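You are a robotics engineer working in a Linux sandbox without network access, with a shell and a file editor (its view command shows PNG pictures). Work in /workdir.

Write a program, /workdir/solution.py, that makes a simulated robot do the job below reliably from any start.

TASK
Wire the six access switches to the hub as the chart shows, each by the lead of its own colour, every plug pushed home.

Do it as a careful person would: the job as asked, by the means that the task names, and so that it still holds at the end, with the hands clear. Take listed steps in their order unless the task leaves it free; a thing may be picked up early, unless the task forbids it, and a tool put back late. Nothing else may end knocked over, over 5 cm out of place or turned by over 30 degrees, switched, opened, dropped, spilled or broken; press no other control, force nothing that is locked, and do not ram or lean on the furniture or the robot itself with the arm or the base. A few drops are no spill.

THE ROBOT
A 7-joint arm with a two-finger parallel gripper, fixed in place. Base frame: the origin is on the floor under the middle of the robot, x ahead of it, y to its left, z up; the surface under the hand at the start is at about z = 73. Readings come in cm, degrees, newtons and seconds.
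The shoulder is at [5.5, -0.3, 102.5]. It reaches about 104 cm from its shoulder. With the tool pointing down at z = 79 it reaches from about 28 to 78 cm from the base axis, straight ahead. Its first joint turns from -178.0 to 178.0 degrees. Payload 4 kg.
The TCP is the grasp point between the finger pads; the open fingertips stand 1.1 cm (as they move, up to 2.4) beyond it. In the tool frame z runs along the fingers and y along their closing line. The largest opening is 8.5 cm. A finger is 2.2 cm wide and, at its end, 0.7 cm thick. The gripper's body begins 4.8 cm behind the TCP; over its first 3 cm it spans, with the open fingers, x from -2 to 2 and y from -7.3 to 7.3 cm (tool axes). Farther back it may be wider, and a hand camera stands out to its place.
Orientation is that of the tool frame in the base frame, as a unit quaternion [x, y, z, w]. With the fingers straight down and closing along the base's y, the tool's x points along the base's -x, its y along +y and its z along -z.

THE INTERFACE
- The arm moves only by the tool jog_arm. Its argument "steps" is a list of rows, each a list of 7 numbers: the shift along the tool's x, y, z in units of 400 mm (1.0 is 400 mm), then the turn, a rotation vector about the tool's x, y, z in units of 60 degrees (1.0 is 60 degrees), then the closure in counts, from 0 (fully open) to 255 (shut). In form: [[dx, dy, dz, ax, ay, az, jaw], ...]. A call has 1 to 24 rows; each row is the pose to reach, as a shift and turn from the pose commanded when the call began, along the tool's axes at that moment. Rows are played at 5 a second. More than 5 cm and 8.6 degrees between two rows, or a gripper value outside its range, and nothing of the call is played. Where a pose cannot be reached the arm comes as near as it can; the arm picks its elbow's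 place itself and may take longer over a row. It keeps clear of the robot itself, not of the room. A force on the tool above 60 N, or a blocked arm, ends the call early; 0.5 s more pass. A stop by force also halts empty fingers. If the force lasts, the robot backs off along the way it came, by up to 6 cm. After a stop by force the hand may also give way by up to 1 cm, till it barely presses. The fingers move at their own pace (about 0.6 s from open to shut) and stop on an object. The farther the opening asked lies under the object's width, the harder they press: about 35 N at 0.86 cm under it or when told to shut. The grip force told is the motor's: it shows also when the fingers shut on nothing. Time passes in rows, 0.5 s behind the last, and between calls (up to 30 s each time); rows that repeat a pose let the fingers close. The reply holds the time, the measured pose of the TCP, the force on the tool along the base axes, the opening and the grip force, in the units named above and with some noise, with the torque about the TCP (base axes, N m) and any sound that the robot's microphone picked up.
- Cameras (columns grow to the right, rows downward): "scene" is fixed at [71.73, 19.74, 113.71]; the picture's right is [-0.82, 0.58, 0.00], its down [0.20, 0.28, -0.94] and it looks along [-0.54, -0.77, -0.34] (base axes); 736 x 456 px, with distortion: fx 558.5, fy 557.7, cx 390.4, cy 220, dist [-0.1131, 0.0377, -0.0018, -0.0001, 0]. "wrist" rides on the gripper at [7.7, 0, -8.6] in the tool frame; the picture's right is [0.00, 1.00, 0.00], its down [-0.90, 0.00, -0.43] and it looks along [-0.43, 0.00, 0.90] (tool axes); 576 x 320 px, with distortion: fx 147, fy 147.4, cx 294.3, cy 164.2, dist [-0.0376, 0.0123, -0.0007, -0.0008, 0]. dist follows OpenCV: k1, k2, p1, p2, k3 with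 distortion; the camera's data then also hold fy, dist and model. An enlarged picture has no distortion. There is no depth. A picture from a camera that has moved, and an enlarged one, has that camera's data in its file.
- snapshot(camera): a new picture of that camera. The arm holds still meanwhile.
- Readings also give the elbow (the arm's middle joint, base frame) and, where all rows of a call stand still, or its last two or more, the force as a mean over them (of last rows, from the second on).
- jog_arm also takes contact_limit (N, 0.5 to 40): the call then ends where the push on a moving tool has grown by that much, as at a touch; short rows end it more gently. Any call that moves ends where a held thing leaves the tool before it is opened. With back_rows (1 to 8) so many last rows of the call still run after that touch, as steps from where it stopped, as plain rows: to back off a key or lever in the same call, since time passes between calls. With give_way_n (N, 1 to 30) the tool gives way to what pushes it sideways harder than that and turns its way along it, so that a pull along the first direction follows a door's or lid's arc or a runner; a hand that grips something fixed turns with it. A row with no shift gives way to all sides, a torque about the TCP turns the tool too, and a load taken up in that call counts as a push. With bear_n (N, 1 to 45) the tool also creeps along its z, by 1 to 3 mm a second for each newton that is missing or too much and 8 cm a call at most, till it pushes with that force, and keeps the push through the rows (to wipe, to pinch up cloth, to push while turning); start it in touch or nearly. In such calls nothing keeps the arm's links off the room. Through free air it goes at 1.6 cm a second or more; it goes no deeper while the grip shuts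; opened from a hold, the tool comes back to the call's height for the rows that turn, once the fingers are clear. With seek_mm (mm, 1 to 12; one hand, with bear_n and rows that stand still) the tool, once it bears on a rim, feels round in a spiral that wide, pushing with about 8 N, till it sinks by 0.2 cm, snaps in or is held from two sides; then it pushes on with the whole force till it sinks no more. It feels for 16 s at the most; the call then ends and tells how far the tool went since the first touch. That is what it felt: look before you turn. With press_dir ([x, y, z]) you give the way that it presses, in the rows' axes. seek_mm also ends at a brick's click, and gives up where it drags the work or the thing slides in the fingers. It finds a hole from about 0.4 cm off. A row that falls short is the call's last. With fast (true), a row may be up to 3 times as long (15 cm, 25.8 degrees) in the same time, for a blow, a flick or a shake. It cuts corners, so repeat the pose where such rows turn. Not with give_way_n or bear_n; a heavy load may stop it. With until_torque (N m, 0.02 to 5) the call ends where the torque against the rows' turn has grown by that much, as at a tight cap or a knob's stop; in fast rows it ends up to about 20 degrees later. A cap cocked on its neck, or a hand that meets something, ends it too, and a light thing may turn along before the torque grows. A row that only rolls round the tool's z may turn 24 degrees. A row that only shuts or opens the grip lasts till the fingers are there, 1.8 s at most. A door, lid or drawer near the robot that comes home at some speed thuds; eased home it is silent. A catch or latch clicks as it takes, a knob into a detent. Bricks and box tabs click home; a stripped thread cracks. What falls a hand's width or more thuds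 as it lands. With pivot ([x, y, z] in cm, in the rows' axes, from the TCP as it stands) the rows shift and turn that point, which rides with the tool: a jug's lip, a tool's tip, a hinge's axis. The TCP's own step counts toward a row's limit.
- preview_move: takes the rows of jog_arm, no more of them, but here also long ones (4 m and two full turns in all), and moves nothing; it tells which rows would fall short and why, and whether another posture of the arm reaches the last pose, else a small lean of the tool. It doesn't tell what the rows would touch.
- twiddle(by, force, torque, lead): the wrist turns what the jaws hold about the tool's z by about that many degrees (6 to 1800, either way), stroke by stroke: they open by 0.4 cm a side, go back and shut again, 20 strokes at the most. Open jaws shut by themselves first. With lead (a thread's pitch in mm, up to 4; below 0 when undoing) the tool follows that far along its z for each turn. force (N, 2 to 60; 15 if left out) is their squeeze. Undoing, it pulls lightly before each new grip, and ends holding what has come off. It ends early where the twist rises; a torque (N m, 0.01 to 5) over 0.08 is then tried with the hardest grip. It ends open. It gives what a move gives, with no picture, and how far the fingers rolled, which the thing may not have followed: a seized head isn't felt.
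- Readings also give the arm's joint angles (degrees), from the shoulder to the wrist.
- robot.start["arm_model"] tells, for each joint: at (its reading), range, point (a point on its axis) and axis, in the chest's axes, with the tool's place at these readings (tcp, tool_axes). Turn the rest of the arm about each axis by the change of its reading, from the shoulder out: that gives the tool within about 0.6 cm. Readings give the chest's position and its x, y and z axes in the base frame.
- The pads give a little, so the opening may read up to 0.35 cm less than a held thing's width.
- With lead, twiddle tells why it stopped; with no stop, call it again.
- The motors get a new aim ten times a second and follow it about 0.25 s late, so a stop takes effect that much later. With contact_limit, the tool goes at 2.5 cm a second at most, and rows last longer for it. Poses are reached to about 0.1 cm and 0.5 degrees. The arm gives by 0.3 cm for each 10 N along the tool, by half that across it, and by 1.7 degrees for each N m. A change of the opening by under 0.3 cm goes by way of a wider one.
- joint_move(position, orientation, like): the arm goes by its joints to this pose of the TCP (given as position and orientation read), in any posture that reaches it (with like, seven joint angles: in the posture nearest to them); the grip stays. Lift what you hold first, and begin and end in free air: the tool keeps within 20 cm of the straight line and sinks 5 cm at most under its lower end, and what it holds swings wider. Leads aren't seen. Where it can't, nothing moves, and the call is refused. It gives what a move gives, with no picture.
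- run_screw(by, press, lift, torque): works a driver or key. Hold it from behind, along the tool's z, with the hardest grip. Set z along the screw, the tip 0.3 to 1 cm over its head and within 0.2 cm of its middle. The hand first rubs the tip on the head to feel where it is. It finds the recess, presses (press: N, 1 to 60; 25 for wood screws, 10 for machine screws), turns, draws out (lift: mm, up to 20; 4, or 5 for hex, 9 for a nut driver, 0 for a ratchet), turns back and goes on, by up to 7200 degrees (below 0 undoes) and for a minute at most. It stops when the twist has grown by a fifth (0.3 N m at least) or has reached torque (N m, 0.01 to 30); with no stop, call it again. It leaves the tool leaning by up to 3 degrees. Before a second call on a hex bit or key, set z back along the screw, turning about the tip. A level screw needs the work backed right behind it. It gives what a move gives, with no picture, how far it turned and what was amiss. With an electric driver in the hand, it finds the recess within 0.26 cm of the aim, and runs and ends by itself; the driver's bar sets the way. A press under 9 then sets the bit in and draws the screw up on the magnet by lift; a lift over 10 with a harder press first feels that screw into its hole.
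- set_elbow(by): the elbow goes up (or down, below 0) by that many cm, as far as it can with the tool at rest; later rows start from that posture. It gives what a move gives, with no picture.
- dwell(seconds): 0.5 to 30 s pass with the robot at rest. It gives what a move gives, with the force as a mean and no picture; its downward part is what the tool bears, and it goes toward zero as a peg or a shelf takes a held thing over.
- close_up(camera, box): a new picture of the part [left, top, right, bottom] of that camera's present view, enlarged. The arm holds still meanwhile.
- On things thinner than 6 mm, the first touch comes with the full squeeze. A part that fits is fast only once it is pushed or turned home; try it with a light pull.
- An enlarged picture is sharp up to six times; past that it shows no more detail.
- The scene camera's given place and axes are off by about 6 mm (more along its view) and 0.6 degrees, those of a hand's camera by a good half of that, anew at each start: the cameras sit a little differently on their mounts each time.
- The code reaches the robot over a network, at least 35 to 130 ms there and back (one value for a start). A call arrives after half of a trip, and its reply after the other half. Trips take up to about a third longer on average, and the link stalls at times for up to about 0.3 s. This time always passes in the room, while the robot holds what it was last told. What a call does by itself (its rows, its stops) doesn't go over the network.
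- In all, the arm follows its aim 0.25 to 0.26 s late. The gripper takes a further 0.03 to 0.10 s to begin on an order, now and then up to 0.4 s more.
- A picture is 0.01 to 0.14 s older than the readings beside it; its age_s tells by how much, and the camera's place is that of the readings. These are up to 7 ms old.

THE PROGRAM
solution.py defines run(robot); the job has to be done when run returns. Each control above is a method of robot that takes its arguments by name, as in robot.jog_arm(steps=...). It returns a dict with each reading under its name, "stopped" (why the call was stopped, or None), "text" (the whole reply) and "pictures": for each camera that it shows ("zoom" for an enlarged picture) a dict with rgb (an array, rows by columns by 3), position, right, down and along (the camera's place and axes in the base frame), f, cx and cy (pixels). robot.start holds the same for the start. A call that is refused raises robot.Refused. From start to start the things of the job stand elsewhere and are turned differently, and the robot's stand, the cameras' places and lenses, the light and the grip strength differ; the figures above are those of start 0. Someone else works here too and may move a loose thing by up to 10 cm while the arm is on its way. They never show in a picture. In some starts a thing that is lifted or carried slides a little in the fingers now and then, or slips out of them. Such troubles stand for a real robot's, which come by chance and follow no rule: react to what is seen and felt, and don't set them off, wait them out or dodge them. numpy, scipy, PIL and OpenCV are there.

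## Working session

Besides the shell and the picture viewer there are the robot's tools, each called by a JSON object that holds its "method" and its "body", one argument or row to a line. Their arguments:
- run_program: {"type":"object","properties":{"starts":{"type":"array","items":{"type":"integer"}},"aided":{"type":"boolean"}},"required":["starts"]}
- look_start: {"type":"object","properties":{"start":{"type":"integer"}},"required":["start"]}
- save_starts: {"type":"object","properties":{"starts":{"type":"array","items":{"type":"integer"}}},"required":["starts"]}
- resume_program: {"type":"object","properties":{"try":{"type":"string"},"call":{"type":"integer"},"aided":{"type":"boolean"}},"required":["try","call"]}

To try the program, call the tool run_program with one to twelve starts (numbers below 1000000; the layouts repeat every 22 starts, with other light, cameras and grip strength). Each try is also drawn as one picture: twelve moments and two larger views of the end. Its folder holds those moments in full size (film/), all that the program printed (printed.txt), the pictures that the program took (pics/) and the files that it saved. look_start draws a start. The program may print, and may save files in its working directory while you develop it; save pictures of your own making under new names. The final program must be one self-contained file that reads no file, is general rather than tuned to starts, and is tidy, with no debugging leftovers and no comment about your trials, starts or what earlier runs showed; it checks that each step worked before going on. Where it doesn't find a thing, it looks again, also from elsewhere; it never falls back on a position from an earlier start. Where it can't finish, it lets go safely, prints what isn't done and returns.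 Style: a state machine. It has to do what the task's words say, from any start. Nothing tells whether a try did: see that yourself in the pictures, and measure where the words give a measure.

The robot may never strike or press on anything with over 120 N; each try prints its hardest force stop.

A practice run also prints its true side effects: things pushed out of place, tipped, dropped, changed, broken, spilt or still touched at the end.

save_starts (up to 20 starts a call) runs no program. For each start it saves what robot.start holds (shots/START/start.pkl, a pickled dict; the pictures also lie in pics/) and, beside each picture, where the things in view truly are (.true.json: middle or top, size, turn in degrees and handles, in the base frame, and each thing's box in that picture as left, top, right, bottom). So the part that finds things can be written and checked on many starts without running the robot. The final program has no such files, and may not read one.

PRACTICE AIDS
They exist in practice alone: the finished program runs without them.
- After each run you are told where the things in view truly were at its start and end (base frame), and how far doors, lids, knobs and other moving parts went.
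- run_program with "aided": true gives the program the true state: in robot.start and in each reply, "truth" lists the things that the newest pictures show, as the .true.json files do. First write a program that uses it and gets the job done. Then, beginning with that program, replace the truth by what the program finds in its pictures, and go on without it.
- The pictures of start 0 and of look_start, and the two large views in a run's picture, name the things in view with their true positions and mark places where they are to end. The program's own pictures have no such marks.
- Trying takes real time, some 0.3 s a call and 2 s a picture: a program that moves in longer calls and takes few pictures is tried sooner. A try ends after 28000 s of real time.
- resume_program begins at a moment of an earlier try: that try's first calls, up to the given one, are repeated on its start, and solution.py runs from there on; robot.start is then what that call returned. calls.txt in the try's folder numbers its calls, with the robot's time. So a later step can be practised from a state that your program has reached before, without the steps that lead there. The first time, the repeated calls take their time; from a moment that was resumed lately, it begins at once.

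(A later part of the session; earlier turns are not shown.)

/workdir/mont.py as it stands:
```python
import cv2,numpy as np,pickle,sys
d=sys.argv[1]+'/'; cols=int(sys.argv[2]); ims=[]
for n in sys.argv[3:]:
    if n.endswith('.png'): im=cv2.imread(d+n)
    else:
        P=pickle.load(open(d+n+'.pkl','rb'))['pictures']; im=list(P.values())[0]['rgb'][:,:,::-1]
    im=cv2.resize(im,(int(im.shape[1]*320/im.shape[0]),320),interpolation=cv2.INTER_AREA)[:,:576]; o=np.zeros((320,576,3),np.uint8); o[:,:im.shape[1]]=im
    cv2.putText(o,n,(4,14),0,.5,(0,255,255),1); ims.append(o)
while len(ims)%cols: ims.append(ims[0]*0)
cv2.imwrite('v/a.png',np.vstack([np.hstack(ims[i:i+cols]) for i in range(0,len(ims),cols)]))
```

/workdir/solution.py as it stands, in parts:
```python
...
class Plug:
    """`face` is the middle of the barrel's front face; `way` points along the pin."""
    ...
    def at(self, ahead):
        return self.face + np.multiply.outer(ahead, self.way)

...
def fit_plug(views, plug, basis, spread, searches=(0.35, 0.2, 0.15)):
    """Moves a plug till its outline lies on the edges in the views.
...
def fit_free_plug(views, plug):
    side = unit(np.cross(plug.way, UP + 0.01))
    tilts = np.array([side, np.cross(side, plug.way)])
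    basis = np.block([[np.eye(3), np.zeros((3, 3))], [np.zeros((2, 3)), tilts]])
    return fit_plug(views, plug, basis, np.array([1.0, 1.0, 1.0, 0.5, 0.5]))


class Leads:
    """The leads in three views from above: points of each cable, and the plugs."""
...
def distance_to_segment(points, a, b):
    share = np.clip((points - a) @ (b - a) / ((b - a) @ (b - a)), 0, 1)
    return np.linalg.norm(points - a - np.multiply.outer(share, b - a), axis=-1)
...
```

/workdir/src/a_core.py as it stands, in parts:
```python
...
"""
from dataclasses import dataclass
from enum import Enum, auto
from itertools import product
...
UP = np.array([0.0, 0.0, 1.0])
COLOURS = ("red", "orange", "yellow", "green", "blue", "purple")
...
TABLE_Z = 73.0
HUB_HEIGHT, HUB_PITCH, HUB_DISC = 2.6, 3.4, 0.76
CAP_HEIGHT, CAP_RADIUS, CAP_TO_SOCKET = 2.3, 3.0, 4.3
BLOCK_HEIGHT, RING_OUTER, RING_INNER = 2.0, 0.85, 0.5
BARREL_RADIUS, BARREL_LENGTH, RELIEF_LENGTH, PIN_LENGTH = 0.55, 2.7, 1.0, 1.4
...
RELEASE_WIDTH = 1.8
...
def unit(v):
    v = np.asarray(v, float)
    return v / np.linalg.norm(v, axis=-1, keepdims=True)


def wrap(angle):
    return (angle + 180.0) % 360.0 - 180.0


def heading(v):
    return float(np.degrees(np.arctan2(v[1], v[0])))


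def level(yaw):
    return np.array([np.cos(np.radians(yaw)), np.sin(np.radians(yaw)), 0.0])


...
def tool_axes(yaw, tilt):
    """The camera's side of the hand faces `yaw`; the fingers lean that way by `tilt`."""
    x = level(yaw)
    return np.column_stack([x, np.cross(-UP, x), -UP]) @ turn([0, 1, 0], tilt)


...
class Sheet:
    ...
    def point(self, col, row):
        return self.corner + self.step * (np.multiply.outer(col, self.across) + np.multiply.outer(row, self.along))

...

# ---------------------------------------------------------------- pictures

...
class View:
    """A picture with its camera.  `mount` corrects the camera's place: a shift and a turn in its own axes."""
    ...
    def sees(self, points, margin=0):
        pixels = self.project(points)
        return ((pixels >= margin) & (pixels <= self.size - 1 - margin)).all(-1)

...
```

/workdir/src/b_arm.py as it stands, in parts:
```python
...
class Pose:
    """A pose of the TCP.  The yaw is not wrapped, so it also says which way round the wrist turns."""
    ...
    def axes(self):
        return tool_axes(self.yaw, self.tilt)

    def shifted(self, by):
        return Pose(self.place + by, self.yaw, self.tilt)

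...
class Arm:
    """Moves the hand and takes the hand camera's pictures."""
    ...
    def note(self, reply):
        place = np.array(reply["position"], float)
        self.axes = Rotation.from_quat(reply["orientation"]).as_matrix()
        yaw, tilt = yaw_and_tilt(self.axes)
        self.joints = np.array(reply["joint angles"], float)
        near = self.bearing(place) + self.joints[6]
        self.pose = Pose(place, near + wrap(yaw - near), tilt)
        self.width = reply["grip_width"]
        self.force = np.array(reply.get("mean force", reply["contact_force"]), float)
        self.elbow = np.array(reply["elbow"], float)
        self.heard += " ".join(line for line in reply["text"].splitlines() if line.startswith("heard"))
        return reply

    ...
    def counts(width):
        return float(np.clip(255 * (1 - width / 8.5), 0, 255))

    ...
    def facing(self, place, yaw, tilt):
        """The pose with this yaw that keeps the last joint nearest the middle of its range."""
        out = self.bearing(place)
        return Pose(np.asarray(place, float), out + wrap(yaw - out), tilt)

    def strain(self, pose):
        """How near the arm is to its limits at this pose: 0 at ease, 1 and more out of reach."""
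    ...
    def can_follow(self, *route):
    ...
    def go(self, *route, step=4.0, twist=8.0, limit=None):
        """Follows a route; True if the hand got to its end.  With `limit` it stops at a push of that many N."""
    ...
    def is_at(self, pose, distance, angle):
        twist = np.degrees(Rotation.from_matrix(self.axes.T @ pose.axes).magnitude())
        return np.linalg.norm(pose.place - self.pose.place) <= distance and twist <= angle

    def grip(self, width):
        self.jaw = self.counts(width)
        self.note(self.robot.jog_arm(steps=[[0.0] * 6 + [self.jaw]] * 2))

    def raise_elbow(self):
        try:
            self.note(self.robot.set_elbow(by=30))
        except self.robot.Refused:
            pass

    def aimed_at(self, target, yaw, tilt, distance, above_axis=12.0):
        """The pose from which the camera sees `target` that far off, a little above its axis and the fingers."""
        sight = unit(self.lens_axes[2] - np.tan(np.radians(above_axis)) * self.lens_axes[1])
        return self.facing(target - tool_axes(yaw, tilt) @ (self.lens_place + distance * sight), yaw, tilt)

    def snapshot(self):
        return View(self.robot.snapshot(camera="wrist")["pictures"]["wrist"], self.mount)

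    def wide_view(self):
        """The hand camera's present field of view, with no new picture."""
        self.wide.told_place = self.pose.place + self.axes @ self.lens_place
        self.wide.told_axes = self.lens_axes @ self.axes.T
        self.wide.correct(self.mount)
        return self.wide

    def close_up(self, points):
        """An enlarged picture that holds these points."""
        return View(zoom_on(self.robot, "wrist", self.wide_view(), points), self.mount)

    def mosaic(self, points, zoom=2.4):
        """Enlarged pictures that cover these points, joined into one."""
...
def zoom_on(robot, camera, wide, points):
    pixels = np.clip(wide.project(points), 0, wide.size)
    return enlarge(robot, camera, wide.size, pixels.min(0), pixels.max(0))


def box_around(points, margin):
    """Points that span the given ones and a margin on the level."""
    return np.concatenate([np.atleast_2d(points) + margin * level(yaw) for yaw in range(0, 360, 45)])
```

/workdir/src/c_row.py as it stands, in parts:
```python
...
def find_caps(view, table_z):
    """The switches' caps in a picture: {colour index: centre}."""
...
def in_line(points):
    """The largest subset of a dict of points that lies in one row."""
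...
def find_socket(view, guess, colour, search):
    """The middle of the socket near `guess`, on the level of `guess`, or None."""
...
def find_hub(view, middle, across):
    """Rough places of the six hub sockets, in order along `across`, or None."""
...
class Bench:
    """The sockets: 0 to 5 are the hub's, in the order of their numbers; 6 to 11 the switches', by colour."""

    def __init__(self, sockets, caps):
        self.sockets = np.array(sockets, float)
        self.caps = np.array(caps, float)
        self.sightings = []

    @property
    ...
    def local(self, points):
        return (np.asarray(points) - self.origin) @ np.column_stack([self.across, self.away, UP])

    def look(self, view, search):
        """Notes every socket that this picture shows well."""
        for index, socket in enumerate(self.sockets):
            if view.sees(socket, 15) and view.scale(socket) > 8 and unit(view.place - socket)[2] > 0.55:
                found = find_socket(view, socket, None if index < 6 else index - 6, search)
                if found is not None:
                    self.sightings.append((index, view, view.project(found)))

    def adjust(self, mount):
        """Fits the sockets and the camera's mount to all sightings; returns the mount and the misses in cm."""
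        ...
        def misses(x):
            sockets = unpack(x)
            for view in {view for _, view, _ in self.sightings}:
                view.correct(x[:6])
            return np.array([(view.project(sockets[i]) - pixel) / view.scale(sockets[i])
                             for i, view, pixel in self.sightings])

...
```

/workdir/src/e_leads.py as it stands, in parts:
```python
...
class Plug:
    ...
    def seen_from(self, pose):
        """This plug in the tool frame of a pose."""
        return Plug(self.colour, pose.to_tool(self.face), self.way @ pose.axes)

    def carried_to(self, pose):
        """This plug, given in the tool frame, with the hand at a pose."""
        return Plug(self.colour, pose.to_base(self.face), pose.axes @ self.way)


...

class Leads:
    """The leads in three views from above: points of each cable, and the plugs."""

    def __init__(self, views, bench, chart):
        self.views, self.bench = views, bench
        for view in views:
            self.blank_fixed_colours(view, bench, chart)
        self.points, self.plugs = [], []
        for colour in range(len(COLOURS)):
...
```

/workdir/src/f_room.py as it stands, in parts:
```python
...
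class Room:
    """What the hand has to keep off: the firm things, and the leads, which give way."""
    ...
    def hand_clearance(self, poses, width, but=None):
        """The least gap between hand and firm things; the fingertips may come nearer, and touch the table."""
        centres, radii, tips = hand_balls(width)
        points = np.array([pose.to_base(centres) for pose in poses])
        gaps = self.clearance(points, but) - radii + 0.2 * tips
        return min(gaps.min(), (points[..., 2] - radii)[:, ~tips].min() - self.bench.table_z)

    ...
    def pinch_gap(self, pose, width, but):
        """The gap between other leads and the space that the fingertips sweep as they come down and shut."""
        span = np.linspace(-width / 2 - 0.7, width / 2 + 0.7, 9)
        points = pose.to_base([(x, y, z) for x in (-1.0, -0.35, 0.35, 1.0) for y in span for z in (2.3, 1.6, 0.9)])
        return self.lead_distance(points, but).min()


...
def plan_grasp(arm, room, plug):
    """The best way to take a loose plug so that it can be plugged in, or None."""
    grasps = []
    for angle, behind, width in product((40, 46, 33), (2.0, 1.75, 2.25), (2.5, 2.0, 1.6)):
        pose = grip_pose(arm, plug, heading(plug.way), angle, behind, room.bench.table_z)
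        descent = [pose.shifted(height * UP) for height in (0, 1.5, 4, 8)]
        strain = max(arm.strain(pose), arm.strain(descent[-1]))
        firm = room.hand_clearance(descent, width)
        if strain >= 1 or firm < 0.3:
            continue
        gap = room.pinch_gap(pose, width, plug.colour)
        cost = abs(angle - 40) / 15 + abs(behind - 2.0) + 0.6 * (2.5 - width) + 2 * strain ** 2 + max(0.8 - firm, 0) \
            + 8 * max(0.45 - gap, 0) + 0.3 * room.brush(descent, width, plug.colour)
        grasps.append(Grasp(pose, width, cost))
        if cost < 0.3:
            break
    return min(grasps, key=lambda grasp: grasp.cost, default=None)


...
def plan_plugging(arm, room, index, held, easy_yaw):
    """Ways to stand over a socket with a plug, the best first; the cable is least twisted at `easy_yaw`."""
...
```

```bash
cd /workdir && mkdir -p old && mv src/x_collect.py old/ && cat > src/g_job.py <<'EOF'
# ---------------------------------------------------------------- the job

class State(Enum):
    FIND_ROW = auto()
    MEASURE_SOCKETS = auto()
    READ_CHART = auto()
    SURVEY = auto()
    CHOOSE = auto()
    PICK = auto()
    CARRY = auto()
    INSERT = auto()
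    RELEASE = auto()
    PUT_DOWN = auto()
    PARK = auto()
    DONE = auto()


def row_frame(caps, shoulder):
    """The middle of a row of caps, its direction, and the direction away from the robot."""
    points = np.array(list(caps.values()))
    middle = points.mean(0)
    across = np.linalg.svd(points - middle)[2][0]
    away = np.cross(UP, across)
    sign = np.sign(away @ (middle - shoulder))
    return middle, sign * across, sign * away


class Job:
    """Each state is a method of the same name that returns the next state."""

    def __init__(self, robot):
        self.robot, self.arm = robot, Arm(robot)
        self.scene = View(robot.start["pictures"]["scene"])
        self.bench = self.chart = self.leads = self.room = None
        self.home = {}
        self.setbacks = Counter()
        self.plug = self.socket = self.held = self.berth = None
        self.rounds = 0

    def run(self, state=State.FIND_ROW):
        while state is not State.DONE:
            log("STATE", state.name, clock(self.arm))
            state = getattr(self, state.name.lower())()

    # ------------------------------------------------------------ getting to know the bench

    def find_row(self):
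        arm = self.arm
        arm.go(Pose(np.r_[arm.pose.place[:2], TABLE_Z + 33], arm.pose.yaw, 0))
        caps = find_caps(self.scene, TABLE_Z)
        for yaw, tilt, distance in ((0, 10, 38), (0, 0, 44), (25, 18, 40), (-25, 18, 40), (0, 25, 42)):
            if len(caps) < 2:
                caps = self.scan_for_caps()
            if len(caps) < 2:
                break
            middle, _, away = row_frame(caps, arm.shoulder)
            arm.go(arm.aimed_at(middle, heading(away) + yaw, tilt, distance))
            arm.raise_elbow()
            caps = in_line({**caps, **find_caps(arm.snapshot(), TABLE_Z)})
            if len(caps) == len(COLOURS):
                self.bench = self.rough_bench(caps, yaw, tilt)
                if self.bench:
                    return State.MEASURE_SOCKETS
        print("The switches and the hub were not found.")
        return State.PARK

    def scan_for_caps(self):
        arm, caps = self.arm, {}
        for bearing in (arm.bearing(arm.pose.place) + swing for swing in (0, -35, 35, 70)):
            place = np.r_[(arm.shoulder + 38 * level(bearing))[:2], TABLE_Z + 36]
            arm.go(arm.facing(place, bearing, 10))
            caps = max(caps, in_line({**caps, **find_caps(arm.snapshot(), TABLE_Z)}), key=len)
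        return caps

    def rough_bench(self, caps, yaw, tilt):
        arm = self.arm
        middle, across, away = row_frame(caps, arm.shoulder)
        arm.go(arm.aimed_at(middle, heading(away) + yaw, tilt, 33))
        view = arm.close_up(box_around([middle - 12 * across, middle + 12 * across], 5))
        hub = find_hub(view, middle + (HUB_HEIGHT - CAP_HEIGHT) * UP, across)
        if hub is None:
            return None
        sockets = {}
        for side in (-1, 1):
            group = {colour: cap for colour, cap in caps.items() if side * (cap - middle) @ across > 0}
            view = arm.close_up(box_around(list(group.values()), 7))
            for colour, cap in group.items():
                guess = cap + CAP_TO_SOCKET * away + (BLOCK_HEIGHT - CAP_HEIGHT) * UP
                found = find_socket(view, guess, colour, 2.5)
                sockets[colour] = guess if found is None else found
        return Bench([*hub, *(sockets[colour] for colour in range(len(COLOURS)))])

    def measure_sockets(self):
        arm, bench = self.arm, self.bench
        order = np.argsort(bench.local(bench.sockets)[:, 0])
        groups = [order[:3], order[3:9], order[9:]]
        spread = 15 * self.setbacks["sockets"]
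        for group, yaw, tilt in ((0, 0, 0), (0, 70, 15), (1, 80, -10), (1, 0, -12), (2, 10, 0), (2, -75, 15),
                                 (1, -90, 30)):
            pose = arm.aimed_at(bench.sockets[groups[group]].mean(0), heading(bench.away) + yaw + spread, tilt, 23)
            if arm.can_follow(pose) and arm.go(pose, pose):
                for sockets in (bench.sockets[group] for group in groups):
                    wide = arm.wide_view()
                    if wide.sees(sockets.mean(0), 20) and unit(wide.place - sockets.mean(0))[2] > 0.55:
                        bench.look(arm.close_up(box_around(sockets, 2)), 1.2)
        if len(bench.sightings) >= 25:
            arm.mount, misses = bench.adjust(arm.mount)
            log("calib", len(misses), misses.mean(), misses.max(), [bench.times_seen(k) for k in range(12)])
            log("sockets", bench.sockets.tolist())
            log("mount", arm.mount.tolist())
            if np.median(misses) < 0.04:
                return State.READ_CHART
        self.setbacks["sockets"] += 1
        if self.setbacks["sockets"] < 3:
            return State.FIND_ROW
        print("The sockets could not be measured.")
        return State.PARK

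    def read_chart(self):
        arm, bench = self.arm, self.bench
        box = [bench.point(x, y, z) for x in (-36, 26) for y, z in ((28, 0), (46, 24))]
        for yaw, tilt, distance in ((0, 50, 42), (20, 45, 38), (-20, 45, 38), (0, 35, 45)):
            arm.go(arm.aimed_at(bench.point(-5, 38, 13), heading(bench.away) + yaw, tilt, distance))
            self.chart = read_chart(arm.close_up(box), bench) \
                or read_chart(View(zoom_on(self.robot, "scene", self.scene, box)), bench)
            if self.chart:
                log("chart", [*map(float, self.chart.foot), heading(self.chart.across)])
                log("wiring", self.chart.wiring)
                return State.SURVEY
        print("The chart could not be read.")
        return State.PARK

    # ------------------------------------------------------------ deciding

    def open_sockets(self, colour):
        return [index for index in (6 + colour, self.chart.wiring[colour]) if index not in self.home]

    def survey(self):
        arm, bench = self.arm, self.bench
        yaw = heading(bench.away)
        stations = [arm.facing(bench.point(across, away, 39) - tool_axes(yaw, tilt) @ arm.lens_place, yaw, tilt)
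                    for across, away, tilt in ((-17, 4, 14), (0, 22, -4), (15, 4, 14))]
        if np.linalg.norm(stations[2].place - arm.pose.place) < np.linalg.norm(stations[0].place - arm.pose.place):
            stations.reverse()
        views = []
        for station in stations:
            self.travel(station)
            views.append(arm.mosaic([bench.point(x, y) for x in (-46, 46) for y in (-13, 35)]))
        keep_survey(self, views)
        self.leads = Leads(views, bench, self.chart)
        self.room = Room(bench, self.chart, set(self.home), self.leads)
        return State.CHOOSE

    def loose_plugs(self, colour):
        standing = [self.bench.sockets[index] for index, own in self.home.items() if own == colour]
        return [plug for plug in self.leads.plugs[colour]
                if all(distance_to_segment(plug.middle, socket, socket + 3 * UP) > 1.0 for socket in standing)]

    def choose(self):
        arm, bench, room = self.arm, self.bench, self.room
        self.rounds += 1
        if len(self.home) == len(bench.sockets) or self.rounds > 20:
            return State.PARK
        options = []
        for colour in range(len(COLOURS)):
            sockets = self.open_sockets(colour)
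            plugs = self.loose_plugs(colour) if sockets else []
            for plug in plugs:
                grasp = plan_grasp(arm, room, plug)
                log("  plug", COLOURS[colour], bench.local(plug.middle).round(1), round(wrap(heading(plug.way) - heading(bench.across))), round(plug.pitch), round(plug.score, 2), grasp and (grasp.width, round(grasp.cost, 2)))
                if grasp is None:
                    continue
                index = sockets[0]
                cost = grasp.cost + 0.05 * np.mean(np.abs(bench.local(room.cables[colour])[:, 1])) \
                    + 1.5 * self.setbacks[colour]
                if len(sockets) == 2:
                    outward = np.sign(bench.local(bench.sockets[index])[0]) * bench.across
                    if (plug.middle - room.cables[colour].mean(0)) @ outward < 0:
                        index, cost = sockets[1], cost + 0.7
                else:
                    cost -= 3
                options.append((cost, plug, index))
        if not options:
            return State.PARK
        _, self.plug, self.socket = min(options, key=lambda option: option[0])
        log("chosen", COLOURS[self.plug.colour], bench.local(self.plug.middle).round(1), "to", self.socket)
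        return State.PICK

    # ------------------------------------------------------------ moving a plug

    def travel(self, goal, height=None):
        """Goes up, across above the leads, and down to a pose."""
        arm = self.arm
        if height is None:
            height = max(self.bench.table_z + 14, self.room.top + 5 if self.room else 0)
        route = [pose.shifted(max(height - pose.place[2], 0) * UP) for pose in (arm.pose, goal)]
        done = arm.go(*route, goal)
        if not done:
            log("TRAVEL FAILED", arm.stopped, arm.pose, goal, arm.joints)
        return done

    def settle(self, pose):
        for _ in range(4):
            if self.arm.is_at(pose, 0.04, 0.4):
                break
            self.arm.go(pose)
        return self.arm.is_at(pose, 0.15, 1.0)

    def setback(self, why):
        print(f"{COLOURS[self.plug.colour]} lead: {why}")
        self.setbacks[self.plug.colour] += 1

    def pick(self):
        arm, room, plug = self.arm, self.room, self.plug
        grasp = plan_grasp(arm, room, plug)
        arm.jaw = arm.counts(grasp.width)
        views = []
        for turn_by, tilt, height in ((0, -38, 9), (0, 0, 5)):
            pose = arm.aimed_at(plug.middle, grasp.pose.yaw, grasp.pose.tilt + tilt, 13 + height, 6) if tilt \
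                else grasp.pose.shifted(height * UP)
            self.travel(pose, None if tilt else 0)
            arm.go(pose)
            views.append(arm.close_up(box_around([plug.face, plug.tail], 2.5)))
        plug, fitting = fit_free_plug(views, plug)
        log("refit", (plug.middle - self.plug.middle).round(2), "z", round(plug.middle[2] - self.bench.table_z, 2), "pitch", round(plug.pitch, 1), "yaw", round(wrap(heading(plug.way) - heading(self.plug.way)), 1), "fit", round(fitting, 2))
        grasp = plan_grasp(arm, room, plug) if fitting > 0.55 else None
        if grasp is None:
            self.setback("the plug is not where it was seen")
            return State.SURVEY
        if abs(arm.counts(grasp.width) - arm.jaw) > 1:
            arm.grip(grasp.width)
        above = grasp.pose.shifted(1.2 * UP)
        arm.go(above, step=2)
        self.settle(above)
        arm.go(grasp.pose.shifted(-0.15 * UP), step=0.3, limit=3)
        log("down", (arm.pose.place - grasp.pose.place).round(2), "w", arm.width, grasp.width, "tilt", round(grasp.pose.tilt))
        self.held = plug.seen_from(arm.pose)
        arm.grip(0)
        log("gripped", arm.width, self.held.face.round(2), self.held.way.round(3), arm.force)
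        self.held = Plug(plug.colour, self.held.face * [1, 0, 1], unit(self.held.way * [1, 0, 1]))
        self.look_at_hold()
        if abs(arm.width - 2 * BARREL_RADIUS) > 0.2:
            self.setback("the fingers did not shut on the plug alone")
            arm.grip(grasp.width)
            arm.go(arm.pose.shifted(4 * UP), step=1)
            return State.SURVEY
        arm.go(arm.pose.shifted(4 * UP), step=1)
        return State.CARRY

    def look_at_hold(self):
        arm = self.arm
        guess = self.held.carried_to(arm.pose)
        view = arm.close_up([guess.at(2.0), guess.at(-3.2)])
        way = guess.way
        side = arm.axes[:, 1]
        normal = np.cross(side, way)
        basis = np.array([[*way, 0, 0, 0], [*normal, 0, 0, 0], [*side, 0, 0, 0], [0, 0, 0, *normal], [0, 0, 0, *side]])
        plug, fitting = fit_plug([view], guess, basis, np.array([1, 1, 0.3, 0.5, 0.1]), (0.25, 0.12, 0.08))
        change = plug.at(PIN_LENGTH) - guess.at(PIN_LENGTH)
        log("hold", "tip", np.round([change @ way, change @ normal, change @ side], 2), "tilt", np.degrees([plug.way @ normal, plug.way @ side]).round(1), "fit", round(fitting, 2), "w", arm.width)

    def carry(self):
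        arm, room = self.arm, self.room
        options = plan_plugging(arm, room, self.socket, self.held, arm.pose.yaw)
        berth = next((option for option in options[:6] if arm.can_follow(option.pose.shifted(12 * UP), option.pose)), None)
        if berth is None:
            self.setback("there is no way to stand over its socket")
            return State.PUT_DOWN
        self.berth = berth.pose
        log("berth lean", round(wrap(berth.pose.yaw - heading(self.bench.away))), "cost", round(berth.cost, 2), "turn", round(berth.pose.yaw - arm.pose.yaw))
        self.travel(self.berth.shifted(5 * UP), self.bench.table_z + 16)
        self.look_at_hold()
        if abs(arm.width - 2 * BARREL_RADIUS) > 0.2:
            self.setback("the plug slipped out")
            return State.SURVEY
        return State.INSERT

    def gap(self):
        """How far the held plug's face is above its socket."""
        return self.held.carried_to(self.arm.pose).face[2] - self.bench.sockets[self.socket, 2]

    def insert(self):
        arm = self.arm
        above = self.berth.shifted((PIN_LENGTH + 0.5) * UP)
        arm.go(above, step=1.5)
        self.settle(above)
        film(self, "hover")
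        arm.heard = ""
        arm.go(self.berth.shifted(0.5 * UP), step=0.3, limit=5)
        log("enter", round(self.gap(), 2), (arm.pose.place - self.berth.place).round(2), arm.force)
        if self.gap() > PIN_LENGTH - 0.3:
            down = arm.axes.T @ -UP
            reply = arm.note(self.robot.jog_arm(steps=[[0.0] * 6 + [arm.jaw]] * 2, bear_n=14, seek_mm=5, press_dir=down.tolist()))
            log("seek", round(self.gap(), 2), (arm.pose.place - self.berth.place).round(2), reply["stopped"], reply["text"][-300:])
        arm.go(arm.pose.shifted(-(self.gap() + 0.7) * UP), step=0.3, limit=18)
        log("push", round(self.gap(), 2), (arm.pose.place - self.berth.place).round(2), arm.force, arm.heard)
        if self.gap() < 0.2:
            self.home[self.socket] = self.plug.colour
            return State.RELEASE
        self.setback("the plug did not go in")
        arm.go(arm.pose.shifted(4 * UP), step=1)
        return State.PUT_DOWN

    def release(self):
        arm = self.arm
        arm.grip(RELEASE_WIDTH)
        free = arm.go(arm.pose.shifted(-7 * arm.axes[:, 2]), step=0.5, limit=4)
        log("released", free, arm.width, arm.force)
        film(self, "released")
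        return State.SURVEY

    def put_down(self):
        self.arm.grip(3)
        return State.PARK

    def park(self):
        arm = self.arm
        arm.go(arm.pose.shifted(max(TABLE_Z + 30 - arm.pose.place[2], 0) * UP))
        log("home", sorted(self.home))
        return State.DONE


def run(robot):
    Job(robot).run()
EOF
cat > src/x_dev.py <<'EOF'
import pickle, time
np.set_printoptions(precision=3, suppress=True, linewidth=250)
_LOG = []
_N = [0]
_T0 = time.time()
def log(*a):
    _LOG.append(" ".join(str(x) for x in a))
    with open("log.txt", "a") as f: f.write(_LOG[-1] + "\n")
_print = print
def print(*a):
    log("PRINT", *a); _print(*a)
def clock(arm): return f"t={arm.reply.get('clock')} real={time.time()-_T0:.0f}"
def keep_survey(job, views):
    _N[0] += 1
    log("survey", _N[0])
    pickle.dump(dict(home=dict(job.home), views=[dict(jpg=cv2.imencode('.png', v.rgb[:, :, ::-1])[1], position=v.told_place, right=v.told_axes[0], down=v.told_axes[1], along=v.told_axes[2], f=v.focal[0], cx=v.centre[0], cy=v.centre[1]) for v in views]), open(f"survey{_N[0]:02d}.pkl", "wb"))
def film(job, tag):
    b = job.bench
    z = zoom_on(job.robot, "scene", job.scene, [b.point(x, y, z) for x in (-36, 36) for y in (-8, 22) for z in (0, 16)])
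    cv2.imwrite(f"f{_N[0]:02d}_{tag}.png", z["rgb"][:, :, ::-1])
EOF
python3 - <<'EOF'
s=open('/workdir/src/a_core.py').read()
s=s.replace("from dataclasses import dataclass\n","from collections import Counter\nfrom dataclasses import dataclass\n")
open('/workdir/src/a_core.py','w').write(s)
s=open('/workdir/src/b_arm.py').read()
s=s.replace("""        self.width = reply["grip_width"]
""","""        self.width, self.stopped = reply["grip_width"], reply["stopped"]
        self.reply = reply  # dev
""")
open('/workdir/src/b_arm.py','w').write(s)
s=open('/workdir/src/c_row.py').read()
s=s.replace("""    def __init__(self, sockets, caps):
        self.sockets = np.array(sockets, float)
        self.caps = np.array(caps, float)
        self.sightings = []
""","""    def __init__(self, sockets):
        self.sockets = np.array(sockets, float)
        self.sightings = []

    @property
    def caps(self):
        return self.sockets[6:] - CAP_TO_SOCKET * self.away + (CAP_HEIGHT - BLOCK_HEIGHT) * UP
""")
s=s.replace("""    def look(self, view, search):""","""    def times_seen(self, index):
        return sum(seen == index for seen, _, _ in self.sightings)

    def look(self, view, search):""")
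open('/workdir/src/c_row.py','w').write(s)
EOF
cat > build.sh <<'EOF'
#!/bin/bash
# dev build: all parts plus the logging helpers
cd /workdir; python3 - "$@" <<'PY'
import glob,sys
parts=[open(f).read().rstrip('\n')+'\n' for f in sorted(glob.glob('src/[a-x]_*.py'))]
parts+=[open(f).read() for f in sys.argv[1:]]
open('solution.py','w').write('\n\n'.join(parts))
PY
python3 -m pyflakes solution.py 2>/dev/null || python3 -c "import ast;ast.parse(open('solution.py').read())"
EOF
chmod +x build.sh; ./build.sh; python3 -c "import solution"; rm -f log.txt
```

```text
(no output)
```

{"method": "run_program", "body": {
  "starts": [0,6]
}}

```text
start 0: the program ran to its end; ended at 91 s after 86 calls; force stops 0; side effects: none; picture: runs/010_start0/film.png
truly, at the start (base frame, cm): red lead middle [34.8, -52.7, 73.3]; red plug middle [51.7, -36.5, 73.5], turned 94.0 degrees; red plug middle [18.0, -68.9, 73.5], turned 115.0 degrees; yellow lead middle [37.9, -63.2, 73.3]; yellow plug middle [53.5, -45.8, 73.5], turned -42.0 degrees; yellow plug middle [22.1, -80.4, 73.5], turned 135.0 degrees; green lead middle [25.3, -55.2, 73.3]; green plug middle [42.0, -39.2, 73.5], turned -53.0 degrees; green plug middle [11.2, -73.7, 73.5], turned 102.0 degrees; blue lead middle [16.4, -61.4, 73.4]; blue plug middle [35.7, -48.6, 73.5], turned -66.0 degrees; blue plug middle [-1.0, -76.9, 73.5], turned 133.0 degrees; orange lead middle [28.6, -44.9, 73.3]; orange plug middle [45.0, -28.3, 73.5], turned 58.0 degrees; orange plug middle [12.3, -61.7, 73.5], turned 126.0 degrees; purple lead middle [41.9, -56.9, 73.3]
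truly, at the end (base frame, cm): red lead middle [34.8, -52.7, 73.3]; red plug middle [51.7, -36.5, 73.5], turned 94.0 degrees; red plug middle [18.0, -68.9, 73.5], turned 115.0 degrees; yellow lead middle [37.9, -63.2, 73.3]; yellow plug middle [53.5, -45.8, 73.5], turned -42.0 degrees; yellow plug middle [22.1, -80.4, 73.5], turned 135.0 degrees; green lead middle [25.1, -55.1, 73.3]; green plug middle [42.0, -39.3, 73.6], turned 81.0 degrees; green plug middle [11.2, -73.7, 73.6], turned 115.0 degrees; blue lead middle [13.5, -50.0, 74.6]; blue plug middle [33.6, -49.9, 73.6], turned -96.0 degrees; blue plug middle [9.6, -62.0, 73.7], turned -130.0 degrees; orange lead middle [28.6, -45.0, 73.3]; orange plug middle [45.0, -28.4, 73.6], turned 132.0 degrees; orange plug middle [12.3, -61.7, 73.5], turned -44.0 degrees; purple lead middle [41.9, -56.9, 73.3]
blue lead: the plug did not go in

start 6: the program ran to its end; ended at 276 s after 252 calls; force stops 0; side effects: none; picture: runs/010_start6/film.png
truly, at the start (base frame, cm): red lead middle [49.8, -32.8, 73.5]; red plug middle [50.4, -9.5, 73.5], turned -174.0 degrees; red plug middle [46.8, -55.9, 73.5], turned -14.0 degrees; yellow lead middle [62.8, -25.5, 73.3]; yellow plug middle [59.8, -2.3, 73.5], turned 8.0 degrees; yellow plug middle [65.6, -48.6, 73.5], turned -173.0 degrees; green lead middle [42.4, -26.3, 73.3]; green plug middle [41.5, -3.0, 73.5], turned 15.0 degrees; green plug middle [43.3, -49.6, 73.5], turned 165.0 degrees; blue lead middle [49.5, -44.2, 73.3]; blue plug middle [51.9, -21.0, 73.5], turned 141.0 degrees; blue plug middle [46.8, -67.4, 73.5], turned 3.0 degrees; orange lead middle [47.8, -24.8, 73.3]; orange plug middle [48.9, -1.6, 73.5], turned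 -1.0 degrees; orange plug middle [47.4, -48.0, 73.5], turned 177.0 degrees; purple lead middle [56.4, -41.5, 73.3]
truly, at the end (base frame, cm): red lead middle [49.3, -32.7, 73.4]; red plug middle [50.2, -9.4, 73.6], turned -175.0 degrees; red plug middle [46.7, -55.9, 73.6], turned -16.0 degrees; yellow lead middle [62.8, -25.5, 73.3]; yellow plug middle [59.8, -2.3, 73.5], turned 8.0 degrees; yellow plug middle [65.6, -48.6, 73.5], turned -173.0 degrees; green lead middle [36.0, -30.6, 75.5]; green plug middle [38.2, -11.9, 74.0], turned -75.0 degrees; green plug middle [46.4, -50.1, 73.6], turned -156.0 degrees; blue lead middle [30.7, -39.7, 85.9]; blue plug middle [35.0, -30.3, 76.8], turned -147.0 degrees; blue plug middle [37.5, -48.0, 76.2], turned 32.0 degrees; orange lead middle [47.8, -24.8, 73.3]; orange plug middle [48.9, -1.6, 73.6], turned 8.0 degrees; orange plug middle [47.4, -48.1, 73.6], turned 171.0 degrees; purple lead middle [56.3, -42.1, 73.3]
green lead: the fingers did not shut on the plug alone
purple lead: there is no way to stand over its socket
```

```bash
cd /workdir && ls runs/010_start6; grep -v "^STATE\|^sockets\|^mount" runs/010_start0/log.txt | cut -c1-500; echo; grep -v "^STATE\|^sockets\|^mount\|^  plug" runs/010_start6/log.txt | cut -c1-330; tail -3 runs/010_start6/log.txt
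```

```text
calls.txt
f01_hover.png
f01_released.png
f03_hover.png
f03_released.png
f04_hover.png
f04_released.png
film
film.png
log.txt
pics
printed.txt
solution.py
survey01.pkl
survey02.pkl
survey03.pkl
survey04.pkl
survey05.pkl
calib 56 0.010312169962020445 0.020122671161147795 [6, 6, 6, 6, 6, 6, 3, 4, 3, 3, 4, 3]
chart [45.20222646959812, -63.78346309461709, 73.83936869330164, -140.87372767428454]
wiring {0: 1, 2: 3, 3: 0, 4: 2, 1: 5, 5: 4}
survey 1
  plug red [18.8 16.4  0.5] -1 1 1.0 (2.5, np.float64(0.0))
  plug red [-27.5  17.4   0.5] 179 3 1.0 (2.5, np.float64(0.0))
  plug orange [17.7  7.3  0.5] 0 1 1.0 (2.5, np.float64(2.97))
  plug orange [-28.6   6.9   0.5] 176 2 0.93 (2.5, np.float64(0.6))
  plug yellow [-22.2  25.3   0.5] -177 3 1.0 (2.5, np.float64(5.03))
  plug yellow [24.1 27.5  0.5] -1 3 1.0 None
  plug green [27.  15.   0.5] 8 3 1.0 (2.5, np.float64(0.0))
  plug green [-18.7  12.4   0.5] 167 1 1.0 (2.5, np.float64(0.0))
  plug blue [37.9  8.7  0.5] 0 0 0.98 (2.5, np.float64(0.0))
  plug blue [-7.7 14.5  0.5] 159 0 0.94 (2.5, np.float64(0.0))
  plug purple [16.8 26.2  0.5] 3 0 1.0 (2.5, np.float64(3.33))
  plug purple [-29.4  23.2   0.5] 179 -3 0.93 (2.5, np.float64(0.09))
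chosen blue [37.9  8.7  0.5] to 10
refit [0.01 0.03 0.23] z 0.76 pitch 3.2 yaw -1.3 fit 0.92
down [ 0.04 -0.04 -0.11] w 2.53 2.5 tilt 53
gripped 1.07 [0.69 0.04 3.52] [ 0.642 -0.004  0.766] [-0.45  0.15  0.77]
hold tip [ 0.35 -0.94  0.08] tilt [ 6. -0.] fit 0.79 w 1.07
berth lean 45 cost 1.5 turn 136
hold tip [-0.15 -0.09  0.05] tilt [-0.2 -0.1] fit 0.58 w 1.07
enter 1.35 [0.04 0.08 1.34] [0.7 0.1 1.2]
seek 0.41 [ 0.51 -0.08  0.32] stopped in row 2: it sank and bears again, or is held from two sides; the commanded pose is now the measured one  tool's z of: [270.0, -140.0]
the tool went since the first touch: [0.5, -0.1, -0.98]
chest position: [-0.0, -0.01, 102.48]
chest axes: [[1.0, 0.0, 0.0], [0.0, 1.0, 0.0], [0.0, 0.0, 1.0]]
stopped in row 2: it sank and bears again, or is held from two sides; the commanded pose is now the measured one
push 0.38 [ 0.54 -0.11  0.27] [ 1.3  6.1 16.2] 
PRINT blue lead: the plug did not go in
home []

calib 56 0.015683752354063597 0.05090305211321211 [6, 6, 6, 7, 6, 5, 3, 3, 3, 4, 4, 3]
chart [69.6918554388148, -40.20380922488072, 73.89191292470474, -90.16082778761684]
wiring {0: 1, 2: 3, 3: 0, 4: 2, 1: 5, 5: 4}
survey 1
chosen green [-28.9   6.5   0.5] to 9
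refit [-0.03 -0.1   0.01] z 0.51 pitch -6.9 yaw 3.9 fit 0.85
down [ 0.12  0.02 -0.05] w 2.41 2.5 tilt 43
gripped 1.1 [ 0.61 -0.12  3.53] [0.639 0.001 0.769] [-0.68 -0.35  3.63]
hold tip [-0.04  0.03 -0.05] tilt [-1.6 -1.1] fit 0.88 w 1.1
berth lean 45 cost 0.79 turn -46
hold tip [-0.1   0.17 -0.08] tilt [ 1.2 -1. ] fit 0.83 w 1.1
enter 1.33 [0.01 0.06 1.33] [0.6 0.1 0.8]
seek 0.12 [-0.61  0.46  0.12] None es: [147.9, -60.5, 133.2, 104.3, 59.1, 85.3, -3.4]
elbow: [37.66, -17.97, 123.61]
joints allow a turn about the tool's z of: [190.0, -190.0]
the tool went since the first touch: [-0.61, 0.41, -1.18]
chest position: [0.01, -0.01, 102.47]
chest axes: [[1.0, 0.0, 0.0], [0.0, 1.0, 0.0], [0.0, 0.0, 1.0]]
push -0.32 [-0.55  0.55 -0.32] [-1.4  3.3  9.1] 
released True 1.8 [-0.2 -0.1 -0.5]
survey 2
chosen green [17.9 11.3  0.6] to 0
refit [-0.04  0.    0.09] z 0.7 pitch -8.8 yaw 1.1 fit 0.83
down [ 0.03 -0.06  0.84] w 2.0 2.0 tilt 41
gripped 0.03 [0.03 0.   4.17] [0.648 0.    0.761] [-0.01  0.01  0.03]
hold tip [ 0.2  -0.16 -0.03] tilt [ 6.  -0.7] fit 0.33 w 0.03
PRINT green lead: the fingers did not shut on the plug alone
survey 3
chosen blue [35.3 11.9  0.5] to 10
refit [-0.01  0.07  0.14] z 0.62 pitch 3.4 yaw 0.3 fit 0.92
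down [ 0.02  0.11 -0.04] w 2.52 2.5 tilt 53
gripped 1.08 [0.7  0.01 3.65] [0.642 0.001 0.767] [0.44 0.28 3.24]
hold tip [ 0.06 -0.81 -0.03] tilt [-10.5  -1.7] fit 0.83 w 1.08
berth lean 30 cost 1.18 turn 125
hold tip [ 0.03  0.09 -0.06] tilt [-0.9 -1.3] fit 0.58 w 1.08
enter 0.89 [ 0.1  -0.01  0.9 ] [ 1.7 -2.  -3.8]
push 0.09 [ 0.1  -0.13  0.08] [1.2 0.1 9.7] heard: snap
released True 1.84 [-0.1  0.2  0.2]
survey 4
chosen blue [-7.3 17.1  0.6] to 2
refit [-0.02 -0.04  0.09] z 0.7 pitch 2.9 yaw -0.2 fit 0.92
down [ 0.07 -0.   -0.13] w 2.56 2.5 tilt 53
gripped 1.1 [ 0.52 -0.06  3.27] [ 0.643 -0.002  0.766] [-0.65  0.73  3.33]
hold tip [ 0.27 -0.77 -0.06] tilt [6.8 0.3] fit 0.79 w 1.1
berth lean 30 cost 0.66 turn -12
hold tip [ 0.12 -0.64 -0.11] tilt [-1.2 -1.2] fit 0.71 w 1.1
enter 1.41 [ 0.03 -0.02  1.4 ] [0.3 0.6 0.3]
seek -0.06 [ 0.25  0.01 -0.15] stopped in row 2: it sank and bears again, or is held from two sides; the commanded pose is now the measured one f: [200.0, -170.0]
the tool went since the first touch: [0.2, 0.07, -1.5]
chest position: [0.01, -0.01, 102.47]
chest axes: [[1.0, 0.0, 0.0], [0.0, 1.0, 0.0], [0.0, 0.0, 1.0]]
heard: snap
stopped in row 2: it sank and bears again, or is held from two sides; the commanded pose is now the measured one
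push -0.06 [ 0.27  0.03 -0.17] [-1.4 -0.2 15. ] heard: snap
released True 1.76 [ 0.6 -0.2  0.4]
survey 5
chosen purple [32.8 20.1  0.4] to 11
TRAVEL FAILED None Pose(place=array([ 47.06, -58.36,  94.4 ]), yaw=np.float64(-49.44147262294761), tilt=2.7136322592501427) Pose(place=array([ 55.246, -65.127,  85.547]), yaw=-78.14443321922332, tilt=-4.20563647670761) [122.3 -71.9 126.7   3.1  52.4 103.5   5.6]
refit [ 0.02  0.2  -0.8 ] z -0.39 pitch -11.0 yaw -14.3 fit 0.6
down [0.04 0.02 0.01] w 2.49 2.5 tilt 39
gripped 1.09 [0.12 0.04 4.23] [0.643 0.    0.766] [-0.22  0.38  2.47]
hold tip [0.01 0.26 0.07] tilt [1.9 1.3] fit 0.42 w 1.09
PRINT purple lead: there is no way to stand over its socket
home [2, 9, 10]
STATE PUT_DOWN t=272.0 real=255
STATE PARK t=274.1 real=256
home [2, 9, 10]
```

```bash
cd /workdir && ls runs/010_start0/pics | tail -12 | tr '\n' ' '; ls runs/010_start0/; n=$(ls runs/010_start0/pics/*.png | tail -6 | xargs -n1 basename); echo $n; python3 mont.py runs/010_start0/pics 3 $n
```

```text
061_zoom.json 061_zoom.png 065_zoom.json 065_zoom.png 068_zoom.json 068_zoom.png 078_zoom.json 078_zoom.png 084_zoom.json 084_zoom.png 091_zoom.json 091_zoom.png calls.txt
f01_hover.png
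film
film.png
log.txt
pics
printed.txt
solution.py
survey01.pkl
061_zoom.png 065_zoom.png 068_zoom.png 078_zoom.png 084_zoom.png 091_zoom.png
```

View /workdir/v/a.png

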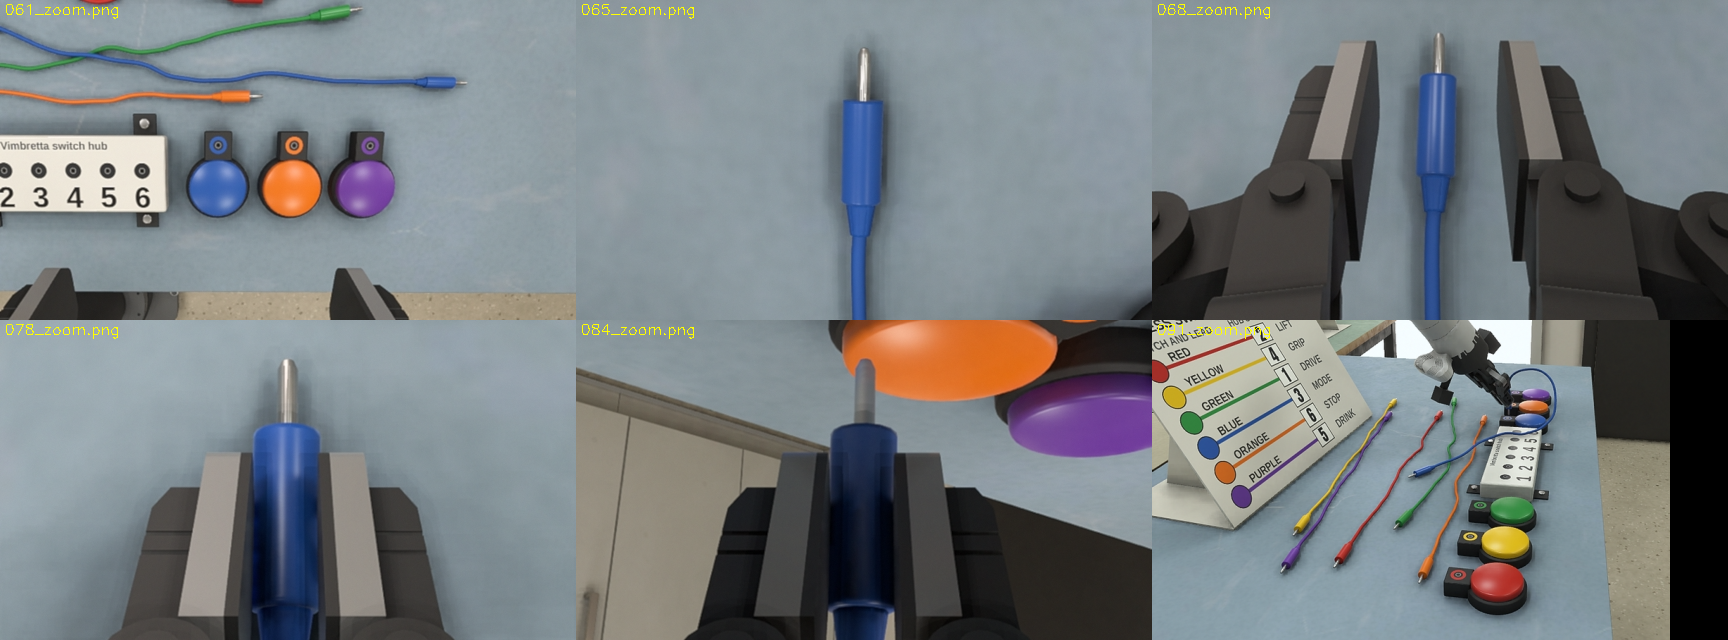

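```bash
cd /workdir && python3 mont.py runs/010_start6 3 f01_hover.png f01_released.png f03_hover.png f03_released.png f04_hover.png f04_released.png
```

```text
(no output)
```

View /workdir/v/a.png

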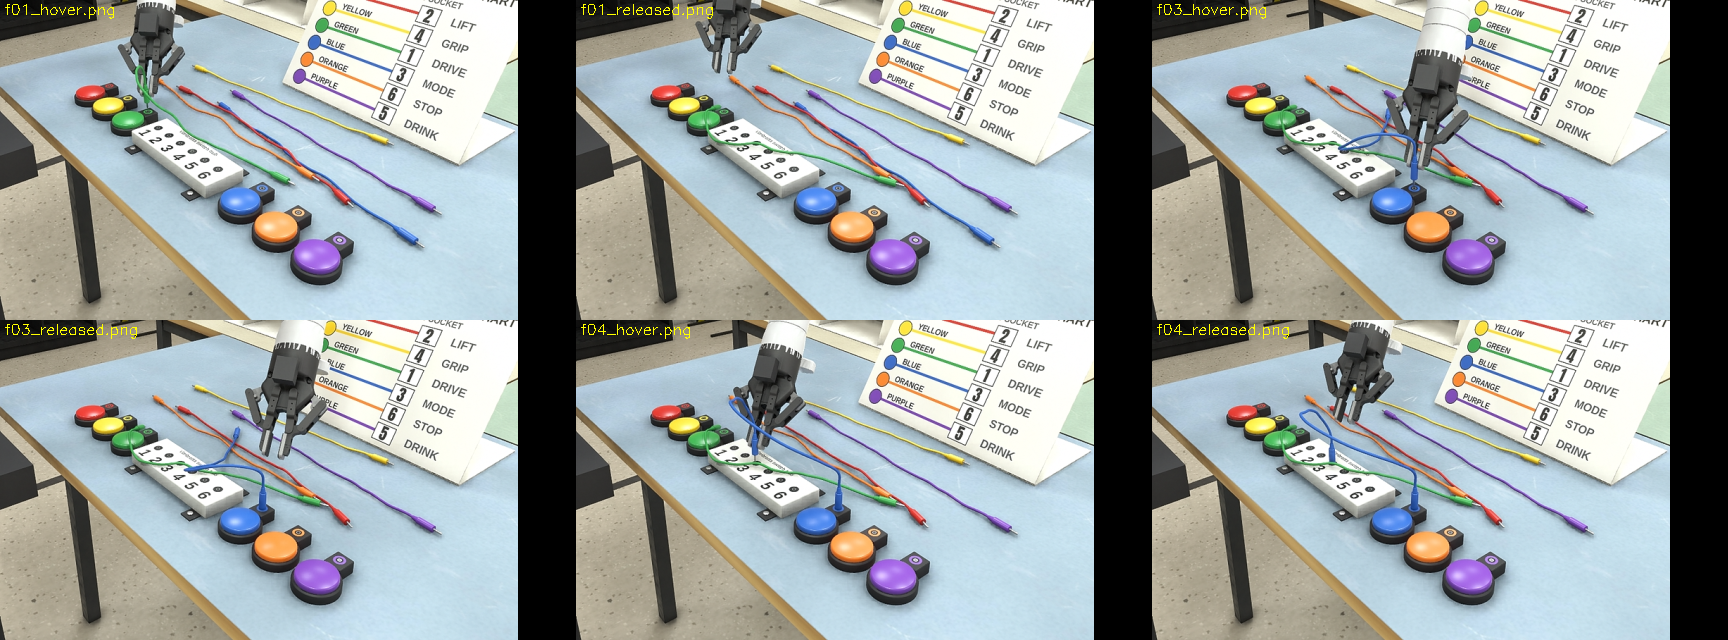

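```bash
cd /workdir && python3 - <<'EOF'
s=open('src/g_job.py').read()
a=s.index("    def pick(self):"); b=s.index("    def look_at_hold(self):")
s=s[:a]+'''    def look_at_plug(self, plug, grasp):
        """The plug as two close views from either side of it show it, or None."""
        arm, room = self.arm, self.room
        over = grasp.pose.shifted(8 * UP - 4 * level(grasp.pose.yaw))
        poses = [over.shifted(aside * level(over.yaw + 90)) for aside in (-7, -3.5, 0, 3.5, 7)]
        poses = [pose for pose in poses if arm.strain(pose) < 1 and room.hand_clearance([pose], grasp.width) > 0.8]
        poses = sorted(poses[:1] + poses[-1:], key=lambda pose: np.linalg.norm(pose.place - arm.pose.place))
        views = []
        for pose in poses or [grasp.pose.shifted(8 * UP)]:
            self.travel(pose, 0 if views else None)
            views.append(arm.close_up(box_around([plug.face, plug.tail], 1.5)))
        found, fitting = fit_free_plug(views, plug)
        log("refit", (found.middle - plug.middle).round(2), "z", round(found.middle[2] - self.bench.table_z, 2), "pitch", round(found.pitch, 1), "yaw", round(wrap(heading(found.way) - heading(plug.way)), 1), "fit", round(fitting, 2), len(poses))
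        return laid_flat(found, self.bench.table_z, 0.17) if fitting > 0.55 else None

    def pick(self):
        arm, room = self.arm, self.room
        grasp = plan_grasp(arm, room, self.plug)
        arm.jaw = arm.counts(grasp.width)
        plug = self.look_at_plug(self.plug, grasp)
        grasp = plug and plan_grasp(arm, room, plug)
        if grasp is None:
            self.setback("the plug is not as it was seen")
            return State.SURVEY
        if abs(arm.counts(grasp.width) - arm.jaw) > 1:
            arm.grip(grasp.width)
        above = grasp.pose.shifted(1.2 * UP)
        arm.go(grasp.pose.shifted(8 * UP), above, step=2.5)
        self.settle(above)
        arm.go(grasp.pose.shifted(-0.15 * UP), step=0.3, limit=3)
        log("down", (arm.pose.place - grasp.pose.place).round(2), "w", arm.width, grasp.width, "tilt", round(grasp.pose.tilt), arm.force, bool(arm.stopped))
        if arm.pose.place[2] > grasp.pose.place[2] + 0.25:
            self.setback("something is in the fingers' way")
            arm.go(arm.pose.shifted(4 * UP), step=1)
            return State.SURVEY
        arm.grip(0)
        self.held = plug.seen_from(arm.pose)
        log("gripped", arm.width, self.held.face.round(2), self.held.way.round(3), arm.force, (arm.pose.place - grasp.pose.place).round(2))
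        self.held = Plug(plug.colour, self.held.face * [1, 0, 1], unit(self.held.way * [1, 0, 1]))
        self.look_at_hold()
        if abs(arm.width - 2 * BARREL_RADIUS) > 0.2:
            self.setback("the fingers did not shut on the plug alone")
            arm.grip(grasp.width)
            arm.go(arm.pose.shifted(4 * UP), step=1)
            return State.SURVEY
        arm.go(arm.pose.shifted(4 * UP), step=1)
        return State.CARRY

'''+s[b:]
a=s.index("    def insert(self):"); b=s.index("    def release(self):")
s=s[:a]+'''    def find_hole(self):
        """Dabs the pin on the socket, then around it, till it sinks in."""
        arm = self.arm
        for ahead, aside in ((0, 0), (0.2, 0), (-0.2, 0), (0, 0.18), (0, -0.18), (0.4, 0), (-0.4, 0), (0.6, 0), (-0.6, 0)):
            berth = self.berth.shifted(ahead * level(self.berth.yaw) + aside * level(self.berth.yaw + 90))
            above = berth.shifted((PIN_LENGTH + 0.4) * UP)
            arm.go(above, step=1.5)
            self.settle(above)
            arm.go(berth.shifted(0.6 * UP), step=0.3, limit=4)
            log("dab", ahead, aside, round(self.gap(), 2), (arm.pose.place - self.berth.place).round(2), arm.force)
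            if self.gap() < PIN_LENGTH - 0.25:
                return True
            arm.go(arm.pose.shifted(0.5 * UP))
        return False

    def insert(self):
        arm = self.arm
        arm.heard = ""
        if self.find_hole():
            for limit in (16, 28):
                arm.go(arm.pose.shifted(-(self.gap() + 0.9) * UP), step=0.3, limit=limit)
                log("push", round(self.gap(), 2), (arm.pose.place - self.berth.place).round(2), arm.force, arm.heard)
                if "snap" in arm.heard:
                    self.home[self.socket] = self.plug.colour
                    return State.RELEASE
        self.setback("the plug did not go in")
        arm.go(arm.pose.shifted(4 * UP), step=1)
        return State.PUT_DOWN

'''+s[b:]
s=s.replace('''                grasp = plan_grasp(arm, room, plug)
                log("  plug"''','''                plug = laid_flat(plug, bench.table_z, 0.35)
                grasp = plan_grasp(arm, room, plug)
                log("  plug"''')
s=s.replace("round(grasp.cost, 2)))","round(float(grasp.cost), 2)))")
open('src/g_job.py','w').write(s)
s=open('src/e_leads.py').read()
s=s.replace('''class Leads:''','''def laid_flat(plug, table_z, doubt):
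    """The plug flat on the table if both ends of its barrel are within `doubt` of that, else as it is."""
    if np.abs(plug.at(np.array([0, -BARREL_LENGTH]))[:, 2] - table_z - BARREL_RADIUS).max() > doubt:
        return plug
    way = level(heading(plug.way))
    return Plug(plug.colour, np.r_[plug.middle[:2], table_z + BARREL_RADIUS] + way * BARREL_LENGTH / 2, way, plug.score)


class Leads:''')
open('src/e_leads.py','w').write(s)
s=open('src/f_room.py').read()
s=s.replace('''        gap = room.pinch_gap(pose, width, plug.colour)
''','''        gap = room.pinch_gap(pose, width, plug.colour)
        if gap < 0.12:
            continue
''')
open('src/f_room.py','w').write(s)
EOF
./build.sh
cat > lg.sh <<'EOF'
#!/bin/bash
# lg.sh RUN [regex to keep]
for d in /workdir/runs/$1*; do echo "== $(basename $d)"; grep -E "${2:-.}" $d/log.txt | grep -v "^STATE\|^sockets\|^mount\|^wiring" | cut -c1-${3:-200}; done
EOF
chmod +x lg.sh
```

```text
(no output)
```

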